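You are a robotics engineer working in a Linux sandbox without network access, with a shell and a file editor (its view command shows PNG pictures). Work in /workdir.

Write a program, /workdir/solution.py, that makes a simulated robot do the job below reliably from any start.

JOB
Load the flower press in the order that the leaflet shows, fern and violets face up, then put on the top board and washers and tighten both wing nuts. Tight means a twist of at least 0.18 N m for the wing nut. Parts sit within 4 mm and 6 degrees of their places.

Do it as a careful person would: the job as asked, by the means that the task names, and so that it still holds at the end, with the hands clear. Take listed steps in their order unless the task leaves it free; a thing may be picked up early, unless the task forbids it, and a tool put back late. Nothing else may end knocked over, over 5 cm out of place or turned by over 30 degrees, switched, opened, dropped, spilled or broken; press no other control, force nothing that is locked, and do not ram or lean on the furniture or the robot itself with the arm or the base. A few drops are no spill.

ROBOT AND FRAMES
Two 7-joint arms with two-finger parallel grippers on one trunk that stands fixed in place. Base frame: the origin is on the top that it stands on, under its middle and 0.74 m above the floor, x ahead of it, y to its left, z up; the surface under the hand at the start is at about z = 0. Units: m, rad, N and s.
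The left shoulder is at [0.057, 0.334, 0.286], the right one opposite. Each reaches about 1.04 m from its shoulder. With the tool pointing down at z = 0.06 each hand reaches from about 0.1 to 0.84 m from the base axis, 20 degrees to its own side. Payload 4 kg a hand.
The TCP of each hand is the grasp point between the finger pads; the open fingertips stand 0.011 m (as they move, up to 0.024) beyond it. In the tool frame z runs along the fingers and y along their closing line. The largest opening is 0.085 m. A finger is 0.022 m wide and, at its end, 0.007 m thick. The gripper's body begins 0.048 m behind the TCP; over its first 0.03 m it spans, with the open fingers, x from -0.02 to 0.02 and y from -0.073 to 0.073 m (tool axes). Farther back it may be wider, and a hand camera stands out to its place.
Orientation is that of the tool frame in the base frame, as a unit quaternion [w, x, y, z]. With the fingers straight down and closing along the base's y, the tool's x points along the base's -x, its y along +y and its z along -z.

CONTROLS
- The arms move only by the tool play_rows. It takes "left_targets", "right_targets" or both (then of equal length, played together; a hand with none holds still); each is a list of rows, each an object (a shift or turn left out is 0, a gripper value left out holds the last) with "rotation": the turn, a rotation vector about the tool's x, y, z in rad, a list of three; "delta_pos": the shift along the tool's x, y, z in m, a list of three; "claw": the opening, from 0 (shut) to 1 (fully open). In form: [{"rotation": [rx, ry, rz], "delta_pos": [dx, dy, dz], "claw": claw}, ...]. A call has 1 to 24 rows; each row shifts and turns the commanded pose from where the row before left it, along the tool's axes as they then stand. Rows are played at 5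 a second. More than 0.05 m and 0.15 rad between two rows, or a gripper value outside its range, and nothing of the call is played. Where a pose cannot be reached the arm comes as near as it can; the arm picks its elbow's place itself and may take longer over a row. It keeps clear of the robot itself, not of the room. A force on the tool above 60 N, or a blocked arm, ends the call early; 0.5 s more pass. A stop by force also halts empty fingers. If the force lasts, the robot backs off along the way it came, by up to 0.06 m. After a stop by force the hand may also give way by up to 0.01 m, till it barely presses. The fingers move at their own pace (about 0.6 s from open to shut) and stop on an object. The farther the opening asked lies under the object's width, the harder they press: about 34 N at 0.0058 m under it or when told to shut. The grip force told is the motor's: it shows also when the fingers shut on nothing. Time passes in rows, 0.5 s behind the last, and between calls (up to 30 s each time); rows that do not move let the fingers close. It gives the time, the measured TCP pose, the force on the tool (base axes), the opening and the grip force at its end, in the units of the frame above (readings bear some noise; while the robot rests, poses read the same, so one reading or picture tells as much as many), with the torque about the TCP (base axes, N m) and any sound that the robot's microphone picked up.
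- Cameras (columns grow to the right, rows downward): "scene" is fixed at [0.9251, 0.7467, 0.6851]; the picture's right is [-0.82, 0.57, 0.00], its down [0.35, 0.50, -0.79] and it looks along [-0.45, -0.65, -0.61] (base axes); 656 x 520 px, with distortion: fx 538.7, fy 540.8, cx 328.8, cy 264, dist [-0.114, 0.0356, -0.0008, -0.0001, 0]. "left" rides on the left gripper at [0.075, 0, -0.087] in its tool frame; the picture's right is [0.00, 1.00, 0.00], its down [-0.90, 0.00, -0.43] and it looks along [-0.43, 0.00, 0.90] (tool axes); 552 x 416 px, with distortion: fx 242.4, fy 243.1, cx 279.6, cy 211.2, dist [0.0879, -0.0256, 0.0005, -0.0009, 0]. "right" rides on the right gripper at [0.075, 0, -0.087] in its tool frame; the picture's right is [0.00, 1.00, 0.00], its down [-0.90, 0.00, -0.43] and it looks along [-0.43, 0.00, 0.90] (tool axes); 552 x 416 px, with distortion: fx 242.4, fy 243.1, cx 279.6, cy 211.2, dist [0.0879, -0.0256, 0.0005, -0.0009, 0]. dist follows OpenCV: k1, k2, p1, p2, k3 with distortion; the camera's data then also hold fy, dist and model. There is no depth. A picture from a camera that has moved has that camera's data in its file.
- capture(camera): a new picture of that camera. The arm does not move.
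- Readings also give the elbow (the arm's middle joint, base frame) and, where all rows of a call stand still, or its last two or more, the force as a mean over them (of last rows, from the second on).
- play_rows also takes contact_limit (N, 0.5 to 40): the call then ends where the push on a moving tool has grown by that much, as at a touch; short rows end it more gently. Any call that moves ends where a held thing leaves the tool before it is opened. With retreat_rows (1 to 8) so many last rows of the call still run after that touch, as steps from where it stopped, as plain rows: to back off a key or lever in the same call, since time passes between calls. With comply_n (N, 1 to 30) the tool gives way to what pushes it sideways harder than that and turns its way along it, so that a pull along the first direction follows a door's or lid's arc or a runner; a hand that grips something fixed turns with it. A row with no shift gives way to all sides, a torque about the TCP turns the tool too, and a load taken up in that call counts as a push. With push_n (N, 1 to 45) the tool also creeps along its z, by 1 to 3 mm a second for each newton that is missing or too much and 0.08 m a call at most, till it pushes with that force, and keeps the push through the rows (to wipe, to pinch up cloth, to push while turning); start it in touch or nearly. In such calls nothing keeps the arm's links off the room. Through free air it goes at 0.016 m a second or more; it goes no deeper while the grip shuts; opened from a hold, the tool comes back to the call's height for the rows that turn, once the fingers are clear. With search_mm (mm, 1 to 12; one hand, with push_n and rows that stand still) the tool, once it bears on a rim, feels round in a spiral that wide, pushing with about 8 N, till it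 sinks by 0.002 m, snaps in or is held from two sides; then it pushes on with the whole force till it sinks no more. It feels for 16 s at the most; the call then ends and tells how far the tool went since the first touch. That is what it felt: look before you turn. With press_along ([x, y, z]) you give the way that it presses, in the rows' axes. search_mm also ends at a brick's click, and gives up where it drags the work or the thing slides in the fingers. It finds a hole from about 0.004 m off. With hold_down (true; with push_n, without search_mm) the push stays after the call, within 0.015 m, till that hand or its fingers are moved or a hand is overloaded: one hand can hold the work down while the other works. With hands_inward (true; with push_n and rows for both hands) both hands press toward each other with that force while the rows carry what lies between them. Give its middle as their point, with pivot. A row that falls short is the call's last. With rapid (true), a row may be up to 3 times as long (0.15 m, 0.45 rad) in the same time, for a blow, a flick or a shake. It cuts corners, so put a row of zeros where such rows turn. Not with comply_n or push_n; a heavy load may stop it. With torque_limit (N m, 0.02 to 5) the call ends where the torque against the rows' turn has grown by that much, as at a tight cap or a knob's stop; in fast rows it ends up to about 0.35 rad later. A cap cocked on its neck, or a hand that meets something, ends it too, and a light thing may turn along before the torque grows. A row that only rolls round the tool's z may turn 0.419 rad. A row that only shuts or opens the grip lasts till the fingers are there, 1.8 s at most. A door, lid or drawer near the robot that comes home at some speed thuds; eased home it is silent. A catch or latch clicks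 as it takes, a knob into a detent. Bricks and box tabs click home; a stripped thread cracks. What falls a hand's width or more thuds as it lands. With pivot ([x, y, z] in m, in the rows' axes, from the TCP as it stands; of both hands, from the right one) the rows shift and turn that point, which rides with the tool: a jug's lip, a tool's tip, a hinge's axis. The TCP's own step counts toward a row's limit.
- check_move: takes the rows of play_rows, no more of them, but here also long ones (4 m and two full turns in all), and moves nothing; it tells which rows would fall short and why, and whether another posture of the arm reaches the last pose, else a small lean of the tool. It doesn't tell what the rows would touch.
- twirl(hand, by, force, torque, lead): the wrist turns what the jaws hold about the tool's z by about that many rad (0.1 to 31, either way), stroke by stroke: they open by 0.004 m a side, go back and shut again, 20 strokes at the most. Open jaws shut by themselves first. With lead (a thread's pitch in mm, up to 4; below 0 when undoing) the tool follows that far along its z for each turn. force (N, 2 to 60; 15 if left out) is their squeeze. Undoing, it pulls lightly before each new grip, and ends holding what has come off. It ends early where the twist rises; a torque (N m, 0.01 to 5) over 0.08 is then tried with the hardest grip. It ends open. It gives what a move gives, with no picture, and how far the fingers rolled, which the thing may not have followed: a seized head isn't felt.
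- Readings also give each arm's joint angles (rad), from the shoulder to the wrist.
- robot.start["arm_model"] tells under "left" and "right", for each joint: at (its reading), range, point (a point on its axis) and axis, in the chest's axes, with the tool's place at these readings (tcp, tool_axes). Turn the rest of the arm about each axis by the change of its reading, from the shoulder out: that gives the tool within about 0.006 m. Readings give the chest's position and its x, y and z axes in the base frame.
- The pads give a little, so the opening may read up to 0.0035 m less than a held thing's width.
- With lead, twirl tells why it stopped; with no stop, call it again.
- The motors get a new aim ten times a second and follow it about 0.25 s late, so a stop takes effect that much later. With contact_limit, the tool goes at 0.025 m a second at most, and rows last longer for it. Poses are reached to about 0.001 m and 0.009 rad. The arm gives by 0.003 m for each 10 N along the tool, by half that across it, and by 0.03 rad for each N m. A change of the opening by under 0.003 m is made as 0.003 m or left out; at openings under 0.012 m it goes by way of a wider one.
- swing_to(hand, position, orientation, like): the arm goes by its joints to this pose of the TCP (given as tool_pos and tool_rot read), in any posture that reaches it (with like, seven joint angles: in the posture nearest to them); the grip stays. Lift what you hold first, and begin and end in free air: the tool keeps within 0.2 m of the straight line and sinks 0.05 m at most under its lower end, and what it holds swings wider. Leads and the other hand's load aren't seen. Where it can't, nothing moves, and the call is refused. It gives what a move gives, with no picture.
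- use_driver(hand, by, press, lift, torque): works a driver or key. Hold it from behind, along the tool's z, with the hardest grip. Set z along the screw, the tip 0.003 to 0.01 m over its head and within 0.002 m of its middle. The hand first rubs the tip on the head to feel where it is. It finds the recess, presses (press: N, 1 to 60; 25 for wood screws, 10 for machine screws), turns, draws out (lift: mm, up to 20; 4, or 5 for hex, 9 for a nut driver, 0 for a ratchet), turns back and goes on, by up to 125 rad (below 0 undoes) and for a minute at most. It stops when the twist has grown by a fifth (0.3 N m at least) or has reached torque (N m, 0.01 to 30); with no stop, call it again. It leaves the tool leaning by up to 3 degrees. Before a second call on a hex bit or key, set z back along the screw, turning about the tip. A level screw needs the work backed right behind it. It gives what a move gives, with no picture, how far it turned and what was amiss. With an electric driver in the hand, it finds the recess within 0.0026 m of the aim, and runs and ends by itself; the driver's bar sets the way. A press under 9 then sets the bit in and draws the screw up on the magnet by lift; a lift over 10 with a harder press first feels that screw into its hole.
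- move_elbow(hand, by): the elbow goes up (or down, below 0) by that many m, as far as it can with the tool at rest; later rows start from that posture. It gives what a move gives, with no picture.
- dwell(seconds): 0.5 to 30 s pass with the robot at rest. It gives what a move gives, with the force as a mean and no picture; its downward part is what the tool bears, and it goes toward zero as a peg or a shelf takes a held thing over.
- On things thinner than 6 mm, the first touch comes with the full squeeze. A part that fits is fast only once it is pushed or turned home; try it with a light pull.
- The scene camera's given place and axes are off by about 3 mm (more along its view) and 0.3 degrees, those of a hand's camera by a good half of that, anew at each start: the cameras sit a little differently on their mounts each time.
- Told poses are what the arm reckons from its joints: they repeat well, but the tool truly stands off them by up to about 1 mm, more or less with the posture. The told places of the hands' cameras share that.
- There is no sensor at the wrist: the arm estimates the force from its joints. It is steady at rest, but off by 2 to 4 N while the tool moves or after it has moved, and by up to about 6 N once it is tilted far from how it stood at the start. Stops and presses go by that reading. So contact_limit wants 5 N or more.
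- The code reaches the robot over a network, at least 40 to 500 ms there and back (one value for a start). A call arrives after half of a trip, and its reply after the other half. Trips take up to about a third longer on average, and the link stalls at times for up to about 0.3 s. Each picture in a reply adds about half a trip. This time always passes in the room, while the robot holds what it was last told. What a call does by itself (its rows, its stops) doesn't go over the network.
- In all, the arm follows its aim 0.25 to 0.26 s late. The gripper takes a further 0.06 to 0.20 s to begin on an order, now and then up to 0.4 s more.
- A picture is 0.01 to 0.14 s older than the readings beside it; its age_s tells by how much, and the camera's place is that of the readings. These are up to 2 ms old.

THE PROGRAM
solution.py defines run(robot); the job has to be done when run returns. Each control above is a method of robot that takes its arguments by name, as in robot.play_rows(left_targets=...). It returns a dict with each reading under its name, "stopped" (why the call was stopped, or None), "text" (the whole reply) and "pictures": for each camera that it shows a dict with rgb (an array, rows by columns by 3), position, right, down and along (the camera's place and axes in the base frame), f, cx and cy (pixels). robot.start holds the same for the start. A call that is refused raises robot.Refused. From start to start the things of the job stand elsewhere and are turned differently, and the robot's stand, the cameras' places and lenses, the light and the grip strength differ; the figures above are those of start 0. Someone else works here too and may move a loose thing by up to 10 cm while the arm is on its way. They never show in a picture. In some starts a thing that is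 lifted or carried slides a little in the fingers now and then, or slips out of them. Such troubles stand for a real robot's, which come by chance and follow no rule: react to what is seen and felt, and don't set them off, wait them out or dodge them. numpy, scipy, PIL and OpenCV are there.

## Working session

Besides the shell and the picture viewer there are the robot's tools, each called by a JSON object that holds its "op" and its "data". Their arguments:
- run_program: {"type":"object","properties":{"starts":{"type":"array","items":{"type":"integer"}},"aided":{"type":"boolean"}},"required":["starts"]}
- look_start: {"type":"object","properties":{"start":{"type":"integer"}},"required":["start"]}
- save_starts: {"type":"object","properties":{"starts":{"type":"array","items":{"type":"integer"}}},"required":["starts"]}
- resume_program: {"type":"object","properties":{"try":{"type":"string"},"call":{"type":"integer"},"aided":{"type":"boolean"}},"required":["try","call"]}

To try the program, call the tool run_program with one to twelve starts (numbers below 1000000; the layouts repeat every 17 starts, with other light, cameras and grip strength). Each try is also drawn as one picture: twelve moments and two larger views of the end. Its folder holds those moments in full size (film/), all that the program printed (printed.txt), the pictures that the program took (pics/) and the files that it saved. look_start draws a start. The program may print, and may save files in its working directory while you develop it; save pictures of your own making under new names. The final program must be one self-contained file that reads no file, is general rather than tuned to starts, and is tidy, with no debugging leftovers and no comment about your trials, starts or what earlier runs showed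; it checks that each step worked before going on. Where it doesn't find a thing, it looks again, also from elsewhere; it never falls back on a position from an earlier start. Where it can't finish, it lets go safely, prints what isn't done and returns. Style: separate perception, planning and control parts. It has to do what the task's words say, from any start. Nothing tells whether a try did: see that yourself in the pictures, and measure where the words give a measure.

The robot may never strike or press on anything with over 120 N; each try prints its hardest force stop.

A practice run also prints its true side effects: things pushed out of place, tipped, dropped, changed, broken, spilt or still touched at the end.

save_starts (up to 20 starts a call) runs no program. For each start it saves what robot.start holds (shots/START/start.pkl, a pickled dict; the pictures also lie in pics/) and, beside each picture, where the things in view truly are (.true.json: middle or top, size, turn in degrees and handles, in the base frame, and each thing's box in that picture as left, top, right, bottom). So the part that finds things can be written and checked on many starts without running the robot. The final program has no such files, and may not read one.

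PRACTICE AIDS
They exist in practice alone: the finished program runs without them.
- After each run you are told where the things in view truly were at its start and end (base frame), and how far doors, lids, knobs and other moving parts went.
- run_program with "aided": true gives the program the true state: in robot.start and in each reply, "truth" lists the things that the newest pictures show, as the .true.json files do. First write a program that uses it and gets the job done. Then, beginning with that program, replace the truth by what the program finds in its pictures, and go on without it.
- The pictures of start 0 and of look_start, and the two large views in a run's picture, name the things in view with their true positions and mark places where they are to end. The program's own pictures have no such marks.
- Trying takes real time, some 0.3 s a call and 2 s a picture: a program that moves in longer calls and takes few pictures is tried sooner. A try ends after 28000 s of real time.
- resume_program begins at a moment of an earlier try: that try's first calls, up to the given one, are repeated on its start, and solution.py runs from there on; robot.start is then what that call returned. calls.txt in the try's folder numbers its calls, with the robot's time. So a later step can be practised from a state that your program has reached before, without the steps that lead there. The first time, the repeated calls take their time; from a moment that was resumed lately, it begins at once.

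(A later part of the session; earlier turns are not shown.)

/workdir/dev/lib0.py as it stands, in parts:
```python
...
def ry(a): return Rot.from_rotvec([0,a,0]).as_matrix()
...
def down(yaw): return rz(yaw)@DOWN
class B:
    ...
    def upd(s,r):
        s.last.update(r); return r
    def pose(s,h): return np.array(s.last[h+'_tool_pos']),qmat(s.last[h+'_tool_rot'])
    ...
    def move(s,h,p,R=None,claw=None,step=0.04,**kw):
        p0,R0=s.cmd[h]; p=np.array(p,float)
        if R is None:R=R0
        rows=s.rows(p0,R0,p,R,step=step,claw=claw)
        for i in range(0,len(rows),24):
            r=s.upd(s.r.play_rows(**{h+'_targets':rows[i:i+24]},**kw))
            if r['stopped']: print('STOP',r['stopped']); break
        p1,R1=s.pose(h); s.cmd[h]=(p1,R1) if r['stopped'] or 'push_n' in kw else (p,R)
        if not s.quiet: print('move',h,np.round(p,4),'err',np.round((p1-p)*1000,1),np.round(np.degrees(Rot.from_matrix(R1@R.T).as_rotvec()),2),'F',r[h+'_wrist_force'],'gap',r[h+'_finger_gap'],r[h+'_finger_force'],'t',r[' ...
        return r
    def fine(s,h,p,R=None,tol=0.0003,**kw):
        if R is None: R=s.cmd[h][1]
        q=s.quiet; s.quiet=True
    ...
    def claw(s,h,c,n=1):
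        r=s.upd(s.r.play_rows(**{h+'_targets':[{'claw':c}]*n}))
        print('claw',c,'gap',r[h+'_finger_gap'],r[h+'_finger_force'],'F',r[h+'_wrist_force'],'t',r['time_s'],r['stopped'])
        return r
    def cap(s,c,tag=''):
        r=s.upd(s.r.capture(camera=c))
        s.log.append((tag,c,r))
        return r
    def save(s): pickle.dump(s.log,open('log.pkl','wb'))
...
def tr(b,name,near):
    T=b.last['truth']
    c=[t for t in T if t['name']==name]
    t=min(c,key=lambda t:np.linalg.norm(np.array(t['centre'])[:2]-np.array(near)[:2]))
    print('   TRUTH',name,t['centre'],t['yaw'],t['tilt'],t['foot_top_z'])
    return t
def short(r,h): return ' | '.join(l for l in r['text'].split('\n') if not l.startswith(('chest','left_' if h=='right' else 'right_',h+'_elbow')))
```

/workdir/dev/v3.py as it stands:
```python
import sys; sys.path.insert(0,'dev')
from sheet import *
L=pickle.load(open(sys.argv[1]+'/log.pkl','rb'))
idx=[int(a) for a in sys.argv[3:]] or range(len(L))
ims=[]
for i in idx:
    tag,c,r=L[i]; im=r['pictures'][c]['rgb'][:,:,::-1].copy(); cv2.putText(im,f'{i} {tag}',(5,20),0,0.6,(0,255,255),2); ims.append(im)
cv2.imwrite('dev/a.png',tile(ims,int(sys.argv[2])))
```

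{"op": "resume_program", "data": {"try": "runs/006_start0", "call": 182, "aided": true}}

```text
start 0: the program ran to its end; ended at 242 s after 32 calls; force stops 0; side effects: flower base is still touched; picture: runs/007_start0/film.png
truly, at the start (base frame, m): press base middle [0.45, 0.08, 0.032], turned 90.0 degrees; vent card middle [0.584, -0.146, 0.016], turned 92.0 degrees; fern blotter middle [0.439, 0.335, 0.015], turned 97.0 degrees; cover blotter middle [0.42, -0.152, 0.015], turned 92.0 degrees; vent card middle [0.338, -0.156, 0.016], turned 92.0 degrees; violet blotter middle [0.502, -0.149, 0.015], turned 92.0 degrees; cover blotter middle [0.601, 0.356, 0.015], turned 97.0 degrees; vent card middle [0.52, 0.345, 0.016], turned 97.0 degrees; top board middle [0.357, 0.324, 0.02], turned 97.0 degrees; washer middle [0.426, -0.286, 0.015], turned 92.0 degrees; washer middle [0.422, 0.468, 0.015], turned 97.0 degrees; wing nut middle [0.496, -0.302, 0.013], turned 64.0 degrees; wing nut middle [0.502, 0.478, 0.016], turned -173.0 degrees; left sheet rack middle [0.462, -0.177, 0.009], turned 92.0 degrees; right sheet rack middle [0.476, 0.366, 0.009], turned 97.0 degrees; flower press leaflet middle [0.175, -0.016, 0.133], turned 92.0 degrees
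truly, at the end (base frame, m): press base middle [0.45, 0.08, 0.032], turned 90.0 degrees; vent card middle [0.45, 0.08, 0.028], turned 90.0 degrees; fern blotter middle [0.451, 0.079, 0.024], turned 90.0 degrees; cover blotter middle [0.451, 0.079, 0.026], turned 90.0 degrees; vent card middle [0.449, 0.081, 0.021], turned 90.0 degrees; violet blotter middle [0.45, 0.08, 0.031], turned 90.0 degrees; cover blotter middle [0.449, 0.081, 0.033], turned 90.0 degrees; vent card middle [0.449, 0.079, 0.035], turned 90.0 degrees; top board middle [0.35, 0.321, 0.02], turned 98.0 degrees; washer middle [0.45, 0.008, 0.037], turned 92.0 degrees; washer middle [0.45, 0.221, 0.008], turned -91.0 degrees; wing nut middle [0.497, -0.3, 0.013], turned 64.0 degrees; wing nut middle [0.485, 0.505, 0.009], turned -168.0 degrees; left sheet rack middle [0.462, -0.177, 0.009], turned 92.0 degrees; right sheet rack middle [0.469, 0.367, 0.009], turned 99.0 degrees; flower press leaflet middle [0.175, -0.016, 0.133], turned 92.0 degrees
nger_gap: 0.0 | left_finger_force: 27.0 | left_joint angles: [0.398, 0.574, -0.044, 1.883, 0.042, 0.681, -0.463] | fingers rolled: 0.0 | strokes: 0 | stopped: the jaws are shut, and hold nothing
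   TRUTH wing nut [0.485, 0.505, 0.009] -168.0 150 [-0.003, 0.021]
   TRUTH press base [0.45, 0.08, 0.032] 90.0 0 [0.0, 0.063]
time_s: 235.4 | left_tool_pos: [0.4493, 0.1514, 0.0866] | left_tool_rot: [0.0, 1.0, -0.003, 0.003] | left_wrist_force: [0.4, 0.2, 1.2] | left_mean force: [0.32, 0.22, 1.19] | left_wrist_torque: [-0.06, 0.0, 0.04] | left_finger_gap: 0.0 | left_finger_force: 27.1 | left_joint angles: [0.398, 0.574, -0.044, 1.883, 0.042, 0.681, -0.463] | fingers rolled: 0.0 | strokes: 0 | stopped: the jaws are shut, and hold nothing
   TRUTH wing nut [0.485, 0.505, 0.009] -168.0 150 [-0.003, 0.021]
   TRUTH press base [0.45, 0.08, 0.032] 90.0 0 [0.0, 0.063]
time_s: 237.7 | left_tool_pos: [0.4493, 0.1514, 0.0866] | left_tool_rot: [0.0, 1.0, -0.003, 0.003] | left_wrist_force: [0.4, 0.1, 1.2] | left_mean force: [0.33, 0.19, 1.18] | left_wrist_torque: [-0.06, 0.0, 0.05] | left_finger_gap: 0.0 | left_finger_force: 26.7 | left_joint angles: [0.398, 0.574, -0.044, 1.883, 0.042, 0.681, -0.463] | fingers rolled: 0.0 | strokes: 0 | stopped: the jaws are shut, and hold nothing
   TRUTH wing nut [0.485, 0.505, 0.009] -168.0 150 [-0.003, 0.021]
   TRUTH press base [0.45, 0.08, 0.032] 90.0 0 [0.0, 0.063]
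time_s: 239.9 | left_tool_pos: [0.4493, 0.1514, 0.0866] | left_tool_rot: [0.0, 1.0, -0.003, 0.003] | left_wrist_force: [0.3, 0.2, 1.1] | left_mean force: [0.34, 0.16, 1.17] | left_wrist_torque: [-0.07, 0.0, 0.05] | left_finger_gap: 0.0 | left_finger_force: 27.3 | left_joint angles: [0.398, 0.574, -0.044, 1.883, 0.042, 0.681, -0.463] | fingers rolled: 0.0 | strokes: 0 | stopped: the jaws are shut, and hold nothing
   TRUTH wing nut [0.485, 0.505, 0.009] -168.0 150 [-0.003, 0.021]
   TRUTH press base [0.45, 0.08, 0.032] 90.0 0 [0.0, 0.063]
time_s: 242.2 | left_tool_pos: [0.4493, 0.1514, 0.0866] | left_tool_rot: [0.0, 1.0, -0.003, 0.003] | left_wrist_force: [0.4, 0.1, 1.2] | left_mean force: [0.31, 0.15, 1.16] | left_wrist_torque: [-0.05, -0.01, 0.05] | left_finger_gap: 0.0 | left_finger_force: 27.6 | left_joint angles: [0.398, 0.574, -0.044, 1.883, 0.042, 0.681, -0.463] | fingers rolled: 0.0 | strokes: 0 | stopped: the jaws are shut, and hold nothing
   TRUTH wing nut [0.485, 0.505, 0.009] -168.0 150 [-0.003, 0.021]
   TRUTH press base [0.45, 0.08, 0.032] 90.0 0 [0.0, 0.063]
```

```bash
cd /workdir; d=$(ls -d runs/* | tail -1); echo $d; cut -c1-900 $d/printed.txt | head -14; python3 dev/v3.py $d 3 1 3 4 5 6 9
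```

```text
runs/007_start0
move left [0.5003 0.478  0.12  ] err [ 0.2 -0.6  0.4] [ 0.41 -0.05 -0.46] F [-0.9, 0.9, 0.0] gap 0.048 0.0 t 212.3
fine left [0.5003 0.478  0.06  ] err [ 0.8 -0.4  0. ] [0.06 0.25 0.11] 2
fine left [0.5003 0.478  0.035 ] err [-0.3 -0.5 -0.6] [ 0.06  0.25 -0.46] 2
claw 0 gap 0.0 27.2 F [0.1, 0.8, -0.7] t 220.4 None
move left [0.5003 0.478  0.12  ] err [ 0.2 -1.1  0.3] [ 0.08  0.09 -0.46] F [-1.1, 0.1, -1.4] gap 0.0 27.2 t 221.9
   TRUTH wing nut [0.485, 0.505, 0.009] -168.0 150 [-0.003, 0.021]
move left [0.45  0.152 0.12 ] err [-1.4 -1.2 -1.5] [ 0.57  0.23 -0.34] F [-0.2, -0.2, 0.2] gap 0.0 27.6 t 224.8
fine left [0.45  0.152 0.096] err [-0.3 -0.7  0.4] [ 0.34 -0.   -0.34] 2
   TRUTH wing nut [0.485, 0.505, 0.009] -168.0 150 [-0.003, 0.021]
STOP stopped in row 12 (left hand): the force on the tool changed by as much as was asked; the commanded pose now lies on the row's line, as far along as the tool got
move left [0.45  0.152 0.082] err [-0.8 -0.6  4.6] [-0.   -0.34 -0.34] F [0.3, 0.3, 1.4] gap 0.0 27.7 t 231.0
   TRUTH wing nut [0.485, 0.505, 0.009] -168.0 150 [-0.003, 0.021]
time_s: 231.0 | left_tool_pos: [0.4492, 0.1514, 0.0866] | left_tool_rot: [0.0, 1.0, -0.003, 0.003] | left_wrist_force: [0.3, 0.3, 1.4] | left_wrist_torque: [-0.06, 0.02, 0.05] | left_finger_gap: 0.0 | left_finger_force: 27.7 | left_joint angles: [0.398, 0.574, -0.044, 1.883, 0.042, 0.681, -0.463] | left joints allow a turn about the tool's z of: [4.538, -3.665] | stopped in row 12 (left hand): the force on the tool changed by as much as was asked; the commanded pose now lies on the row's line, as far along as the tool got
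time_s: 233.2 | left_tool_pos: [0.4493, 0.1514, 0.0866] | left_tool_rot: [0.0, 1.0, -0.003, 0.003] | left_wrist_force: [0.3, 0.2, 1.2] | left_mean force: [0.32, 0.23, 1.18] | left_wrist_torque: [-0.05, 0.01, 0.05] | left_finger_gap: 0.0 | left_finger_force: 27.0 | left_joint angles: [0.398, 0.574, -0.044, 1.883, 0.042, 0.681, -0.463] | fingers rolled: 0.0 | strokes: 0 | stopped: the jaws are shut, and hold nothing
```

View /workdir/dev/a.png

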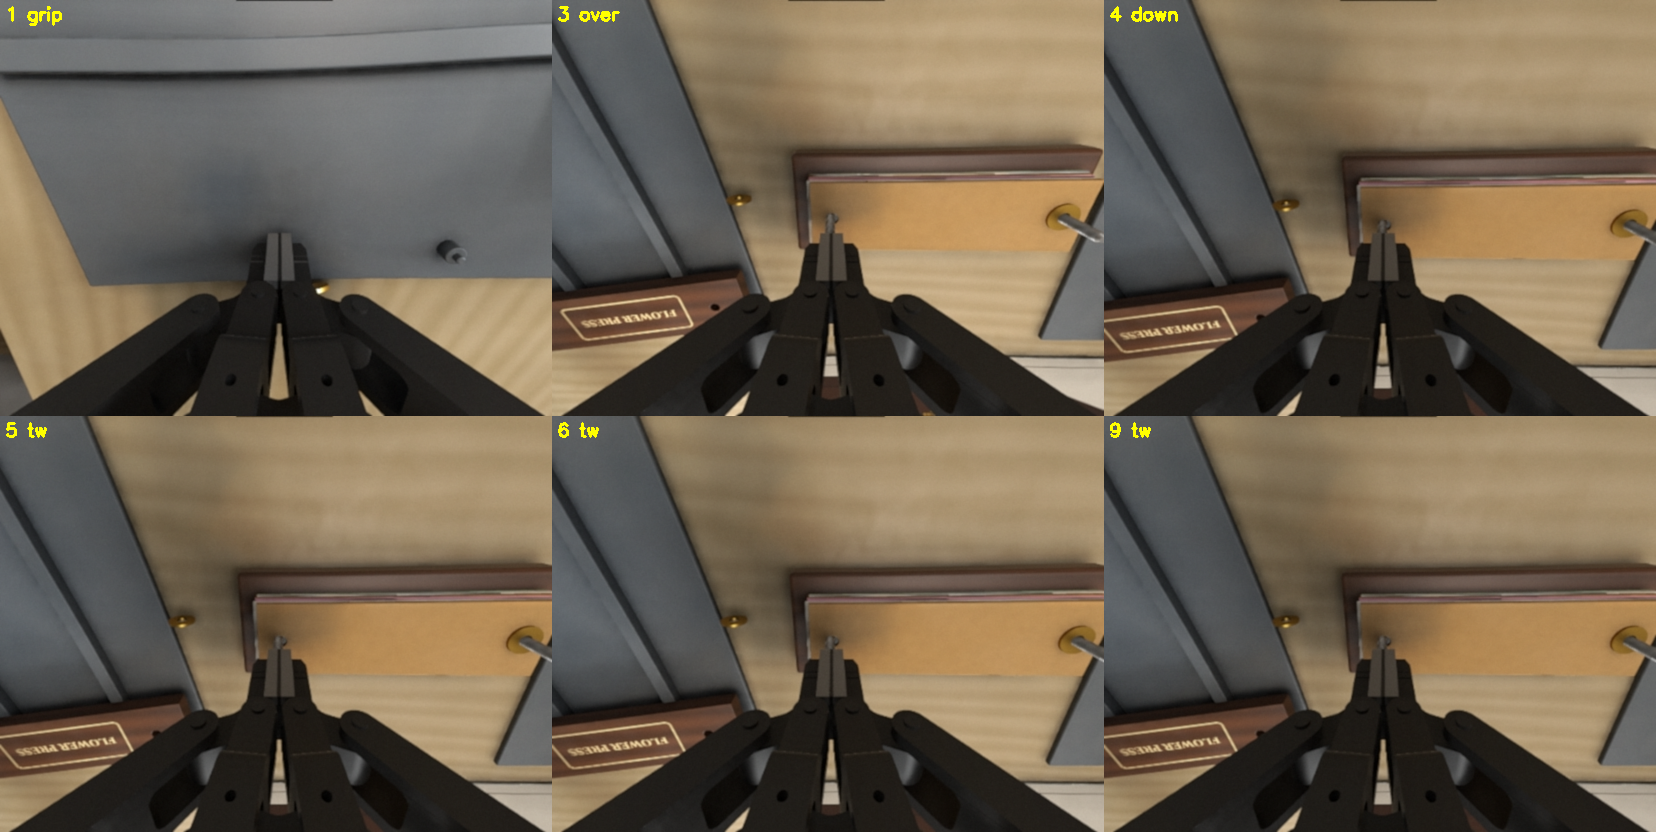

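```bash
cd /workdir; cat dev/lib0.py > solution.py; cat >> solution.py <<'E'
def run(robot):
    b=B(robot); h='left'
    c=[0.502,0.478]; st=[0.45,0.152]
    R=down(np.radians(97))
    b.move(h,[*c,0.12],R,claw=0.56)
    p0,R0=b.cmd[h]
    def step(d,n=1):
        r=b.upd(robot.play_rows(left_targets=[{'delta_pos':(R0.T@np.array(d)/1000/n).tolist()}]*n))
        p,R1=b.pose(h)
        return np.round((p-p0)*1000,1).tolist()+np.round(np.degrees(Rot.from_matrix(R1@R0.T).as_rotvec()),1).tolist()
    print('zero',[step([0,0,0]) for i in range(3)])
    for d,n in (([0.4,0,0],8),([-0.4,0,0],8),([0,0.4,0],6),([0,-0.4,0],6),([0,0,-3],3),([0,0,3],3)):
        print(d); 
        for i in range(n): print('   ',step(d))
    b.move(h,np.array([*c,0.06]),R); b.cap(h,'pre')
    b.move(h,np.array([*c,0.023+0.006+0.006]),R)
    b.claw(h,0); b.cap(h,'grip')
    b.move(h,[*c,0.12],R); b.cap(h,'lift'); tr(b,'wing nut',c)
    R=down(np.radians(180))
    b.move(h,[*st,0.12],R)
    b.move(h,np.array([*st,0.063+0.029+0.004]),R); b.cap(h,'over'); tr(b,'wing nut',st)
    r=b.move(h,[*st,0.063+0.029-0.01],R,step=0.001,contact_limit=5); b.cap(h,'down'); tr(b,'wing nut',st); print(short(r,h))
    for k in range(3):
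        r=b.upd(robot.twirl(hand=h,by=12,force=15,torque=0.25,lead=1.0)); print(short(r,h)); b.cap(h,'tw'); tr(b,'wing nut',st); tr(b,'press base',st)
    b.save()
E
```

```text
(no output)
```

{"op": "run_program", "data": {"starts": [0], "aided": true}}

```text
start 0: the program ran to its end; ended at 215 s after 56 calls; force stops 0; side effects: none; picture: runs/008_start0/film.png
truly, at the start (base frame, m): press base middle [0.45, 0.08, 0.032], turned 90.0 degrees; vent card middle [0.584, -0.146, 0.016], turned 92.0 degrees; fern blotter middle [0.439, 0.335, 0.015], turned 97.0 degrees; cover blotter middle [0.42, -0.152, 0.015], turned 92.0 degrees; vent card middle [0.338, -0.156, 0.016], turned 92.0 degrees; violet blotter middle [0.502, -0.149, 0.015], turned 92.0 degrees; cover blotter middle [0.601, 0.356, 0.015], turned 97.0 degrees; vent card middle [0.52, 0.345, 0.016], turned 97.0 degrees; top board middle [0.357, 0.324, 0.02], turned 97.0 degrees; washer middle [0.426, -0.286, 0.015], turned 92.0 degrees; washer middle [0.422, 0.468, 0.015], turned 97.0 degrees; wing nut middle [0.496, -0.302, 0.013], turned 64.0 degrees; wing nut middle [0.502, 0.478, 0.016], turned -173.0 degrees; left sheet rack middle [0.462, -0.177, 0.009], turned 92.0 degrees; right sheet rack middle [0.476, 0.366, 0.009], turned 97.0 degrees; flower press leaflet middle [0.175, -0.016, 0.133], turned 92.0 degrees
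truly, at the end (base frame, m): press base middle [0.382, 0.136, 0.032], turned 12.0 degrees; vent card middle [0.584, -0.146, 0.016], turned 92.0 degrees; fern blotter middle [0.439, 0.335, 0.015], turned 97.0 degrees; cover blotter middle [0.42, -0.152, 0.015], turned 92.0 degrees; vent card middle [0.338, -0.156, 0.016], turned 92.0 degrees; violet blotter middle [0.502, -0.149, 0.015], turned 92.0 degrees; cover blotter middle [0.601, 0.356, 0.015], turned 97.0 degrees; vent card middle [0.52, 0.345, 0.016], turned 97.0 degrees; top board middle [0.357, 0.324, 0.02], turned 97.0 degrees; washer middle [0.426, -0.286, 0.015], turned 92.0 degrees; washer middle [0.422, 0.468, 0.015], turned 97.0 degrees; wing nut middle [0.496, -0.302, 0.013], turned 64.0 degrees; wing nut middle [0.453, 0.152, 0.06], turned 9.0 degrees; right sheet rack middle [0.476, 0.366, 0.009], turned 97.0 degrees; left sheet rack middle [0.462, -0.177, 0.009], turned 92.0 degrees; flower press leaflet middle [0.175, -0.016, 0.133], turned 92.0 degrees
 0.11] F [-0.4, -1.0, -1.3] gap 0.036 33.8 t 40.9
   TRUTH wing nut [0.449, 0.151, 0.076] -89.0 0 [0.067, 0.086]
STOP stopped in row 14 (left hand): the force on the tool changed by as much as was asked; the commanded pose now lies on the row's line, as far along as the tool got
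move left [0.45  0.152 0.082] err [ 0.8 -0.1  3.3] [ 0.11 -0.    0.11] F [0.5, 0.4, 1.2] gap 0.036 33.4 t 44.3
   TRUTH wing nut [0.45, 0.152, 0.066] -89.0 0 [0.056, 0.075]
time_s: 44.3 | left_tool_pos: [0.4508, 0.1519, 0.0853] | left_tool_rot: [-0.001, 1.0, 0.001, 0.0] | left_wrist_force: [0.5, 0.4, 1.2] | left_wrist_torque: [0.01, -0.05, -0.06] | left_finger_gap: 0.036 | left_finger_force: 33.4 | left_joint angles: [0.307, 0.59, -0.171, 1.871, 0.152, 0.695, -0.569] | left joints allow a turn about the tool's z of: [4.538, -3.665] | stopped in row 14 (left hand): the force on the tool changed by as much as was asked; the commanded pose now lies on the row's line, as far along as the tool got
time_s: 94.1 | left_tool_pos: [0.4526, 0.154, 0.0837] | left_tool_rot: [0.0, -0.278, 0.961, -0.002] | left_wrist_force: [-1.1, -1.6, 0.0] | left_mean force: [-1.06, -1.61, 0.01] | left_wrist_torque: [0.2, -0.19, -0.01] | left_finger_gap: 0.0536 | left_finger_force: 0.1 | left_joint angles: [-0.075, 0.728, -0.752, 1.857, 0.663, 0.824, 1.557] | fingers rolled: 12.008 | strokes: 5
   TRUTH wing nut [0.453, 0.154, 0.064] -56.0 0 [0.054, 0.073]
   TRUTH press base [0.424, 0.088, 0.032] 66.0 0 [0.0, 0.063]
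time_s: 153.7 | left_tool_pos: [0.4535, 0.1536, 0.0825] | left_tool_rot: [-0.003, -0.534, 0.845, -0.003] | left_wrist_force: [-1.9, -0.3, -0.5] | left_mean force: [-1.59, -0.15, -0.41] | left_wrist_torque: [0.03, -0.34, -0.05] | left_finger_gap: 0.0536 | left_finger_force: 0.1 | left_joint angles: [0.033, 0.67, -0.564, 1.859, 0.492, 0.754, 1.148] | fingers rolled: 12.008 | strokes: 6
   TRUTH wing nut [0.453, 0.153, 0.062] -24.0 0 [0.053, 0.072]
   TRUTH press base [0.389, 0.12, 0.032] 27.0 0 [0.0, 0.063]
time_s: 214.6 | left_tool_pos: [0.4524, 0.1526, 0.0816] | left_tool_rot: [0.004, 0.748, -0.663, 0.0] | left_wrist_force: [0.5, -0.5, 0.6] | left_mean force: [0.52, -0.47, 0.59] | left_wrist_torque: [0.06, -0.04, -0.08] | left_finger_gap: 0.0528 | left_finger_force: 0.1 | left_joint angles: [0.147, 0.634, -0.394, 1.861, 0.342, 0.717, 0.717] | fingers rolled: 12.008 | strokes: 6
   TRUTH wing nut [0.453, 0.152, 0.06] 9.0 0 [0.051, 0.07]
   TRUTH press base [0.382, 0.136, 0.032] 12.0 0 [0.0, 0.063]
```

```bash
cd /workdir; d=$(ls -d runs/* | tail -1); echo $d; cut -c1-200 $d/printed.txt | head -54; python3 dev/v3.py $d 3 1 3 4 5 6 7
```

```text
runs/008_start0
move left [0.502 0.478 0.12 ] err [ 0.6  0.1 -0.6] [ 0.16  0.01 -0.11] F [0.1, 0.0, -0.6] gap 0.0472 0.0 t 3.2
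zero [[0.2, 0.0, -0.3, 0.0, 0.0, -0.1], [0.2, 0.0, -0.3, 0.0, 0.0, -0.2], [0.2, -0.1, -0.3, 0.0, 0.0, -0.2]]
[0.4, 0, 0]
    [0.2, -0.1, -0.3, 0.0, 0.0, -0.2]
    [1.1, -0.7, -0.5, 0.0, 0.0, -0.2]
    [1.6, 0.3, -0.5, 0.0, 0.0, -0.1]
    [1.6, 0.1, -0.6, 0.0, 0.0, -0.2]
    [2.5, -0.6, 0.2, 0.0, 0.0, -0.2]
    [2.6, -0.5, 0.2, 0.0, 0.0, -0.2]
    [3.0, 0.5, 0.4, 0.0, 0.0, -0.1]
    [3.8, -0.1, 0.2, 0.0, 0.0, -0.2]
[-0.4, 0, 0]
    [2.9, 0.5, 0.0, 0.0, 0.0, -0.1]
    [3.0, 0.5, 0.1, 0.0, 0.0, -0.2]
    [2.7, -0.4, 0.1, 0.0, -0.2, -0.2]
    [2.7, -0.1, -0.1, 0.0, 0.0, -0.2]
    [1.3, -0.1, 0.0, -0.1, -0.1, -0.1]
    [1.3, -0.2, 0.0, 0.0, 0.0, -0.2]
    [1.3, -0.2, -0.1, 0.0, 0.0, -0.2]
    [0.4, 0.3, -0.1, 0.0, 0.0, -0.1]
[0, 0.4, 0]
    [0.4, 0.2, 0.0, 0.0, 0.0, -0.2]
    [0.4, 0.2, -0.1, 0.0, 0.0, -0.2]
    [0.4, 0.2, -0.1, 0.0, 0.0, -0.2]
    [0.2, 1.7, -0.2, 0.0, 0.0, -0.1]
    [0.2, 1.6, -0.3, 0.0, 0.0, -0.2]
    [0.2, 1.6, -0.2, 0.0, 0.0, -0.1]
[0, -0.4, 0]
    [0.2, 1.6, -0.2, 0.0, 0.0, -0.1]
    [0.2, 1.6, -0.2, 0.0, 0.0, -0.2]
    [0.2, 1.6, -0.2, 0.0, 0.0, -0.1]
    [0.4, 0.2, -0.2, 0.0, 0.0, -0.2]
    [0.4, 0.3, -0.1, 0.0, 0.0, -0.2]
    [0.4, 0.3, -0.2, 0.0, 0.0, -0.2]
[0, 0, -3]
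    [0.3, 0.1, -3.5, 0.0, 0.0, -0.2]
    [0.2, -0.6, -6.1, 0.0, 0.0, -0.1]
    [0.4, -0.4, -9.4, 0.0, 0.0, -0.2]
[0, 0, 3]
    [0.3, -0.2, -6.1, 0.0, 0.0, -0.0]
    [0.4, -0.4, -2.9, 0.0, -0.2, -0.2]
    [0.3, -0.4, -0.4, 0.0, 0.0, -0.2]
move left [0.502 0.478 0.06 ] err [ 0.2 -0.6 -0.1] [ 0.    0.   -0.19] F [-0.8, -0.2, 0.2] gap 0.0472 0.1 t 33.4
move left [0.502 0.478 0.035] err [0.5 0.1 0.2] [ 0.    0.   -0.11] F [-0.1, -1.4, 0.1] gap 0.0472 0.1 t 34.3
claw 0 gap 0.036 33.5 F [-0.2, -1.5, 0.2] t 35.8 None
move left [0.502 0.478 0.12 ] err [ 0.6 -0.2  0.1] [ 0.    0.   -0.11] F [0.0, -0.3, -1.1] gap 0.036 33.0 t 37.1
   TRUTH wing nut [0.503, 0.478, 0.1] -173.0 0 [0.091, 0.11]
move left [0.45  0.152 0.12 ] err [ 0.1  0.2 -0.1] [ 0.23 -0.11 -0.34] F [-0.6, 0.1, -0.3] gap 0.036 34.0 t 40.1
move left [0.45  0.152 0.096] err [ 0.4 -0.6  0.2] [ 0.11 -0.    0.11] F [-0.4, -1.0, -1.3] gap 0.036 33.8 t 40.9
   TRUTH wing nut [0.449, 0.151, 0.076] -89.0 0 [0.067, 0.086]
STOP stopped in row 14 (left hand): the force on the tool changed by as much as was asked; the commanded pose now lies on the row's line, as far along as the tool got
move left [0.45  0.152 0.082] err [ 0.8 -0.1  3.3] [ 0.11 -0.    0.11] F [0.5, 0.4, 1.2] gap 0.036 33.4 t 44.3
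   TRUTH wing nut [0.45, 0.152, 0.066] -89.0 0 [0.056, 0.075]
time_s: 44.3 | left_tool_pos: [0.4508, 0.1519, 0.0853] | left_tool_rot: [-0.001, 1.0, 0.001, 0.0] | left_wrist_force: [0.5, 0.4, 1.2] | left_wrist_torque: [0.01, -0.05, -0.06] | left_finger_gap: 0.036
```

View /workdir/dev/a.png

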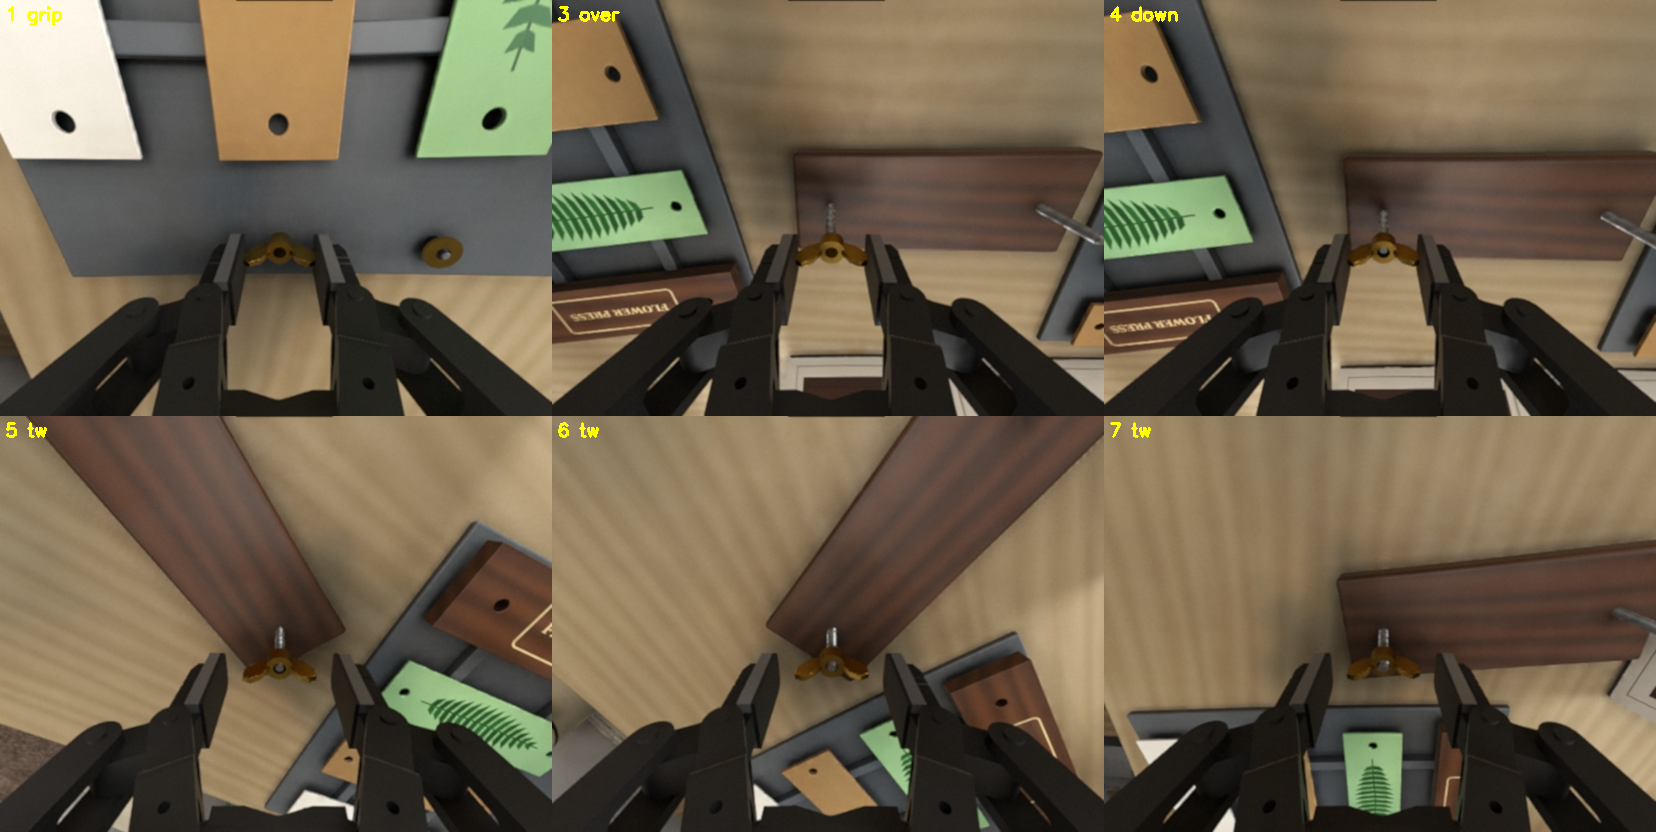

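```bash
cd /workdir; python3 - <<'E'
s=open('dev/lib0.py').read()
s=s.replace("""p1,R1=s.pose(h); s.cmd[h]=(p1,R1) if r['stopped'] or 'push_n' in kw else (p,R)""",
"""p1,R1=s.pose(h)
        if r['stopped'] or 'push_n' in kw: s.cmd[h]=(p1,R1)
        else:
            g=0.7 if np.linalg.norm(p1-p)>0.0012 else 0.3
            s.cmd[h]=(p+g*(p1-p),Rot.from_rotvec(0.3*Rot.from_matrix(R1@R.T).as_rotvec()).as_matrix()@R)""")
s+='''
def sheet(b,h,c,yaw):
    R=down(np.radians(yaw))
    b.move(h,[c[0],c[1],0.10],R,claw=0.78)
    b.move(h,[c[0],c[1],0.045],R)
    b.move(h,[c[0],c[1],0.0215+0.010],R)
    b.claw(h,0)
    b.move(h,[c[0],c[1],0.10],R)
    R=down(np.radians(90*np.sign(yaw)))
    b.move(h,[0.45,0.08,0.10],R)
    b.move(h,[0.45,0.08,0.063+0.0175+0.004],R)
    r=b.move(h,[0.45,0.08,0.02+0.0215],R,step=0.004,contact_limit=6)
    b.claw(h,0.75); 
    b.move(h,[0.45,0.08,0.12],R)
    b.move(h,[c[0],c[1],0.15],R)
def washer(b,h,c,yaw,st):
    R=down(np.radians(yaw))
    b.move(h,[c[0],c[1],0.12],R,claw=0.35)
    b.move(h,[c[0],c[1],0.05],R)
    b.move(h,[c[0],c[1],0.0242+0.011],R)
    b.claw(h,0)
    b.move(h,[c[0],c[1],0.10],R)
    b.move(h,[*st,0.10],R)
    b.move(h,[*st,0.063+0.0212+0.003],R)
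    r=b.move(h,[*st,0.049+0.0242],R,step=0.002,contact_limit=6)
    b.claw(h,0.35); 
    b.move(h,[*st,0.12],R)
    b.move(h,[c[0],c[1],0.15],R)
def stack0(b):
    b.quiet=True
    for h,c,y in [('right',[0.338,-0.156],-88),('left',[0.439,0.335],97),('right',[0.42,-0.152],-88),('right',[0.584,-0.146],-88),('right',[0.502,-0.149],-88),('left',[0.601,0.356],97),('left',[0.52,0.345],97),('left',[0.357,0.324],97)]: sheet(b,h,c,y)
    washer(b,'right',[0.426,-0.286],-90,[0.45,0.008])
    washer(b,'left',[0.422,0.468],90,[0.45,0.152])
    b.quiet=False
def brief(r,h):
    return {k.replace(h+'_',''):v for k,v in r.items() if k not in('text','truth','pictures','chest position','chest axes') and not k.startswith('left' if h=='right' else 'right') and 'elbow' not in k and 'tool_rot' not in k}
'''
open('dev/lib0.py','w').write(s)
E
cat dev/lib0.py > solution.py; cat >> solution.py <<'E'
def run(robot):
    b=B(robot); h='left'
    stack0(b)
    c=[0.502,0.478]; st=[0.45,0.152]
    b.cap('scene'); tr(b,'top board',st); tr(b,'washer',st); tr(b,'wing nut',c)
    R=down(np.radians(97))
    b.move(h,[*c,0.12],R,claw=0.56)
    b.move(h,np.array([*c,0.06]),R)
    b.move(h,np.array([*c,0.023+0.006+0.006]),R)
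    b.claw(h,0)
    b.move(h,[*c,0.12],R)
    R=down(np.radians(180))
    b.move(h,[*st,0.12],R)
    b.move(h,np.array([*st,0.063+0.029+0.004]),R)
    r=b.move(h,[*st,0.063+0.029-0.01],R,step=0.001,contact_limit=5)
    z=b.pose(h)[0][2]
    RH=down(np.radians(-90))@ry(np.radians(40))
    print(RH)
    tip=np.array([0.45,0.0,0.043]); p=tip-RH[:,2]*0.014
    b.move('right',p+[0,-0.05,0.08],RH,claw=0.8)
    b.move('right',p+[0,0,0.03],RH)
    b.move('right',p,RH); b.claw('right',0); b.cap('scene'); b.cap('right'); tr(b,'press base',st)
    b.claw(h,0.54)
    b.move(h,[*st,z],down(np.radians(270))); b.move(h,[*st,z],down(np.radians(360)))
    b.quiet=True
    tot=0
    def roll(a,n,dz=0,**kw):
        return b.upd(robot.play_rows(left_targets=[{'rotation':[0,0,a/n],'delta_pos':[0,0,dz/n]}]*n,**kw))
    for k in range(15):
        b.claw(h,0)
        r=roll(np.pi,12,0.0005,torque_limit=0.12); print(k,brief(r,h))
        if r['stopped']: break
        b.claw(h,0.54)
        roll(-np.pi,8)
    b.cap('scene'); b.cap('left'); tr(b,'wing nut',st); tr(b,'press base',st)
    for k in range(16):
        r=roll(0.1,1); print(k,r['left_wrist_torque'],r['left_wrist_force'],r['right_wrist_force'],r['left_joint angles'][6],r['left_finger_gap'],r['stopped'],[l for l in r['text'].split('\n') if 'sound' in l or 'hear' in l])
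    b.cap('scene'); b.cap('left'); tr(b,'wing nut',st); tr(b,'press base',st)
    b.save()
E
```

```text
(no output)
```

{"op": "run_program", "data": {"starts": [0], "aided": true}}

```text
start 0: the program ran to its end; ended at 234 s after 154 calls; force stops 0; side effects: flower violets is still touched; flower cover1 is still touched; flower vent2 is still touched; flower nut1 is still touched; picture: runs/009_start0/film.png
truly, at the start (base frame, m): press base middle [0.45, 0.08, 0.032], turned 90.0 degrees; vent card middle [0.584, -0.146, 0.016], turned 92.0 degrees; fern blotter middle [0.439, 0.335, 0.015], turned 97.0 degrees; cover blotter middle [0.42, -0.152, 0.015], turned 92.0 degrees; vent card middle [0.338, -0.156, 0.016], turned 92.0 degrees; violet blotter middle [0.502, -0.149, 0.015], turned 92.0 degrees; cover blotter middle [0.601, 0.356, 0.015], turned 97.0 degrees; vent card middle [0.52, 0.345, 0.016], turned 97.0 degrees; top board middle [0.357, 0.324, 0.02], turned 97.0 degrees; washer middle [0.426, -0.286, 0.015], turned 92.0 degrees; washer middle [0.422, 0.468, 0.015], turned 97.0 degrees; wing nut middle [0.496, -0.302, 0.013], turned 64.0 degrees; wing nut middle [0.502, 0.478, 0.016], turned -173.0 degrees; left sheet rack middle [0.462, -0.177, 0.009], turned 92.0 degrees; right sheet rack middle [0.476, 0.366, 0.009], turned 97.0 degrees; flower press leaflet middle [0.175, -0.016, 0.133], turned 92.0 degrees
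truly, at the end (base frame, m): press base middle [0.45, 0.08, 0.032], turned 90.0 degrees; vent card middle [0.45, 0.08, 0.028], turned 90.0 degrees; fern blotter middle [0.451, 0.079, 0.024], turned 90.0 degrees; cover blotter middle [0.451, 0.081, 0.026], turned 90.0 degrees; vent card middle [0.45, 0.08, 0.022], turned 90.0 degrees; violet blotter middle [0.45, 0.081, 0.031], turned 90.0 degrees; cover blotter middle [0.45, 0.079, 0.033], turned 90.0 degrees; vent card middle [0.449, 0.081, 0.035], turned 90.0 degrees; top board middle [0.359, 0.323, 0.02], turned 98.0 degrees; washer middle [0.45, 0.007, 0.037], turned 92.0 degrees; washer middle [0.45, 0.152, 0.037], turned 97.0 degrees; wing nut middle [0.497, -0.3, 0.013], turned 64.0 degrees; wing nut middle [0.45, 0.152, 0.065], turned -71.0 degrees; left sheet rack middle [0.462, -0.177, 0.009], turned 92.0 degrees; right sheet rack middle [0.476, 0.366, 0.009], turned 97.0 degrees; flower press leaflet middle [0.175, -0.016, 0.133], turned 92.0 degrees
e
0 {'stopped': None, 'time_s': 212.4, 'tool_pos': [0.4498, 0.1521, 0.0851], 'wrist_force': [-0.3, 1.8, -0.1], 'wrist_torque': [-0.3, -0.05, -0.01], 'finger_gap': 0.036, 'finger_force': 34.2, 'joint angles': [0.293, 0.588, -0.185, 1.878, 0.159, 0.686, -0.574], "left joints allow a turn about the tool's z of": [4.538, -3.665]}
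claw 0.54 gap 0.0456 0.2 F [0.8, 0.3, 0.4] t 213.6 None
claw 0 gap 0.036 33.4 F [0.0, -1.0, -0.4] t 218.2 None
1 {'stopped': 'stopped in row 6 (left hand): the torque grew by the amount asked; the commanded pose is now the measured one', 'time_s': 220.6, 'tool_pos': [0.4495, 0.152, 0.0851], 'wrist_force': [0.5, 0.8, -0.2], 'wrist_torque': [-0.17, 0.05, 0.0], 'finger_gap': 0.036, 'finger_force': 33.9, 'joint angles': [0.843, 0.634, 0.607, 1.897, -0.501, 0.766, -1.887], "left joints allow a turn about the tool's z of": [6.283, -1.745], 'stopped in row 6 (left hand)': 'the torque grew by the amount asked; the commanded pose is now the measured one'}
   TRUTH wing nut [0.45, 0.152, 0.065] 21.0 0 [0.056, 0.075]
   TRUTH press base [0.45, 0.08, 0.032] 90.0 0 [0.0, 0.063]
0 [-0.17, -0.1, 0.07] [-0.2, 1.3, -1.2] [-0.3, -2.2, 3.2] -1.805 0.036 None []
1 [-0.1, -0.17, -0.1] [-1.5, 0.4, -1.3] [-0.4, -2.4, 3.2] -1.724 0.036 None []
2 [-0.15, 0.0, -0.06] [0.0, 1.5, -1.3] [-0.2, -2.5, 3.3] -1.648 0.036 None []
3 [0.03, -0.01, 0.04] [0.1, -0.1, 1.1] [0.0, -2.4, 3.4] -1.566 0.036 None []
4 [0.07, 0.04, 0.03] [-0.2, -1.3, 0.4] [-0.1, -2.3, 3.6] -1.489 0.036 None []
5 [-0.06, -0.18, -0.04] [-1.0, -0.3, -1.2] [-0.2, -2.4, 3.4] -1.408 0.036 None []
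6 [-0.11, -0.18, -0.01] [-1.4, 0.5, 0.2] [-0.1, -2.3, 3.4] -1.33 0.036 None []
7 [0.07, -0.24, -0.22] [-1.4, 0.0, -1.3] [-0.1, -2.3, 3.4] -1.253 0.036 None []
8 [-0.09, 0.01, -0.02] [0.5, -0.3, -0.4] [-0.2, -2.3, 3.3] -1.183 0.036 None []
9 [-0.04, -0.04, 0.01] [-0.2, -0.3, 0.9] [-0.2, -2.2, 3.2] -1.105 0.036 None []
10 [-0.04, -0.33, -0.05] [-2.2, -0.2, -1.3] [-0.1, -2.2, 3.2] -1.028 0.036 None []
11 [-0.16, -0.33, -0.02] [-0.6, 0.5, -0.7] [0.4, -2.2, 3.6] -0.951 0.036 None []
12 [-0.1, -0.38, -0.03] [-1.6, 0.9, 0.7] [0.2, -2.2, 3.6] -0.871 0.036 None []
13 [0.04, -0.09, 0.0] [-0.2, -0.4, -0.3] [0.1, -2.2, 3.0] -0.792 0.036 None []
14 [-0.1, -0.31, 0.03] [-1.0, 0.4, -0.3] [0.1, -2.3, 3.1] -0.712 0.036 None []
15 [-0.33, -0.17, -0.06] [-0.5, 1.2, -1.9] [0.3, -2.2, 2.8] -0.632 0.036 None []
   TRUTH wing nut [0.45, 0.152, 0.065] -71.0 0 [0.055, 0.074]
   TRUTH press base [0.45, 0.08, 0.032] 90.0 0 [0.0, 0.063]
```

```bash
cd /workdir; d=$(ls -d runs/* | tail -1); echo $d; grep -v "^claw" $d/printed.txt | sed "s/'joint angles'.*\]\, \"left/ /" | cut -c1-260 | sed -n 11,48p; python3 dev/v3.py $d 2 1 2 3 4
```

```text
runs/009_start0
move left [0.502 0.478 0.06 ] err [-0.6 -0.5  0.1] [-0.01  0.16 -0.11] F [0.2, -0.5, -0.7] gap 0.0476 0.0 t 180.5
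move left [0.502 0.478 0.035] err [0.4 0.  0.3] [-0.01  0.16 -0.11] F [-1.8, -0.3, 0.4] gap 0.0476 0.1 t 181.3
move left [0.502 0.478 0.12 ] err [-0.2 -0.3 -1.2] [ 0.01 -0.16 -0.03] F [0.3, 0.1, -0.1] gap 0.036 33.6 t 184.9
move left [0.45  0.152 0.12 ] err [ 0.5 -0.3 -0.5] [-0.   -0.11 -0.11] F [-1.5, 1.0, -1.4] gap 0.036 33.8 t 187.9
move left [0.45  0.152 0.096] err [ 0.4 -0.2  1.1] [-0.   -0.11 -0.23] F [-1.2, 0.5, -0.1] gap 0.036 33.1 t 189.5
STOP stopped in row 13 (left hand): the force on the tool changed by as much as was asked; the commanded pose now lies on the row's line, as far along as the tool got
move left [0.45  0.152 0.082] err [0.7 0.  3.3] [-0.11  0.   -0.23] F [-0.8, -0.8, 2.0] gap 0.036 33.8 t 192.8
[[-1.70096036e-16  1.00000000e+00 -1.42727521e-16]
 [ 7.66044443e-01  2.22044605e-16  6.42787610e-01]
 [ 6.42787610e-01  0.00000000e+00 -7.66044443e-01]]
move right [ 0.45   -0.059   0.1337] err [ 0.2  0.4 -1.2] [-0.23  0.38  0.14] F [2.0, -3.5, 1.5] gap 0.0688 0.1 t 195.3
move right [ 0.45   -0.009   0.0837] err [0.6 0.1 0.9] [ 0.2  -0.06  0.15] F [1.3, -2.6, 0.8] gap 0.0688 0.0 t 197.1
move right [ 0.45   -0.009   0.0537] err [ 0.1 -0.2  0.3] [0.13 0.08 0.03] F [-0.3, -2.4, 2.9] gap 0.0688 0.2 t 197.8
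   TRUTH press base [0.45, 0.08, 0.032] 90.0 0 [0.0, 0.063]
move left [0.45   0.152  0.0853] err [-0.4 -0.2 -0.3] [ 0.16 -0.32  0.4 ] F [0.4, 1.3, -1.2] gap 0.0456 0.0 t 204.0
move left [0.45   0.152  0.0853] err [-0.1 -0.2  0.1] [ 0.34 -0.    0.11] F [-1.6, 0.3, -0.4] gap 0.0456 0.0 t 207.0
0 {'stopped': None, 'time_s': 212.4, 'tool_pos': [0.4498, 0.1521, 0.0851], 'wrist_force': [-0.3, 1.8, -0.1], 'wrist_torque': [-0.3, -0.05, -0.01], 'finger_gap': 0.036, 'finger_force': 34.2,   joints allow a turn about the tool's z of": [4.538, -3.665]}
1 {'stopped': 'stopped in row 6 (left hand): the torque grew by the amount asked; the commanded pose is now the measured one', 'time_s': 220.6, 'tool_pos': [0.4495, 0.152, 0.0851], 'wrist_force': [0.5, 0.8, -0.2], 'wrist_torque': [-0.17, 0.05, 0.0], 'finger_ga
   TRUTH wing nut [0.45, 0.152, 0.065] 21.0 0 [0.056, 0.075]
   TRUTH press base [0.45, 0.08, 0.032] 90.0 0 [0.0, 0.063]
0 [-0.17, -0.1, 0.07] [-0.2, 1.3, -1.2] [-0.3, -2.2, 3.2] -1.805 0.036 None []
1 [-0.1, -0.17, -0.1] [-1.5, 0.4, -1.3] [-0.4, -2.4, 3.2] -1.724 0.036 None []
2 [-0.15, 0.0, -0.06] [0.0, 1.5, -1.3] [-0.2, -2.5, 3.3] -1.648 0.036 None []
3 [0.03, -0.01, 0.04] [0.1, -0.1, 1.1] [0.0, -2.4, 3.4] -1.566 0.036 None []
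4 [0.07, 0.04, 0.03] [-0.2, -1.3, 0.4] [-0.1, -2.3, 3.6] -1.489 0.036 None []
5 [-0.06, -0.18, -0.04] [-1.0, -0.3, -1.2] [-0.2, -2.4, 3.4] -1.408 0.036 None []
6 [-0.11, -0.18, -0.01] [-1.4, 0.5, 0.2] [-0.1, -2.3, 3.4] -1.33 0.036 None []
7 [0.07, -0.24, -0.22] [-1.4, 0.0, -1.3] [-0.1, -2.3, 3.4] -1.253 0.036 None []
8 [-0.09, 0.01, -0.02] [0.5, -0.3, -0.4] [-0.2, -2.3, 3.3] -1.183 0.036 None []
9 [-0.04, -0.04, 0.01] [-0.2, -0.3, 0.9] [-0.2, -2.2, 3.2] -1.105 0.036 None []
10 [-0.04, -0.33, -0.05] [-2.2, -0.2, -1.3] [-0.1, -2.2, 3.2] -1.028 0.036 None []
11 [-0.16, -0.33, -0.02] [-0.6, 0.5, -0.7] [0.4, -2.2, 3.6] -0.951 0.036 None []
12 [-0.1, -0.38, -0.03] [-1.6, 0.9, 0.7] [0.2, -2.2, 3.6] -0.871 0.036 None []
13 [0.04, -0.09, 0.0] [-0.2, -0.4, -0.3] [0.1, -2.2, 3.0] -0.792 0.036 None []
14 [-0.1, -0.31, 0.03] [-1.0, 0.4, -0.3] [0.1, -2.3, 3.1] -0.712 0.036 None []
15 [-0.33, -0.17, -0.06] [-0.5, 1.2, -1.9] [0.3, -2.2, 2.8] -0.632 0.036 None []
   TRUTH wing nut [0.45, 0.152, 0.065] -71.0 0 [0.055, 0.074]
   TRUTH press base [0.45, 0.08, 0.032] 90.0 0 [0.0, 0.063]
```

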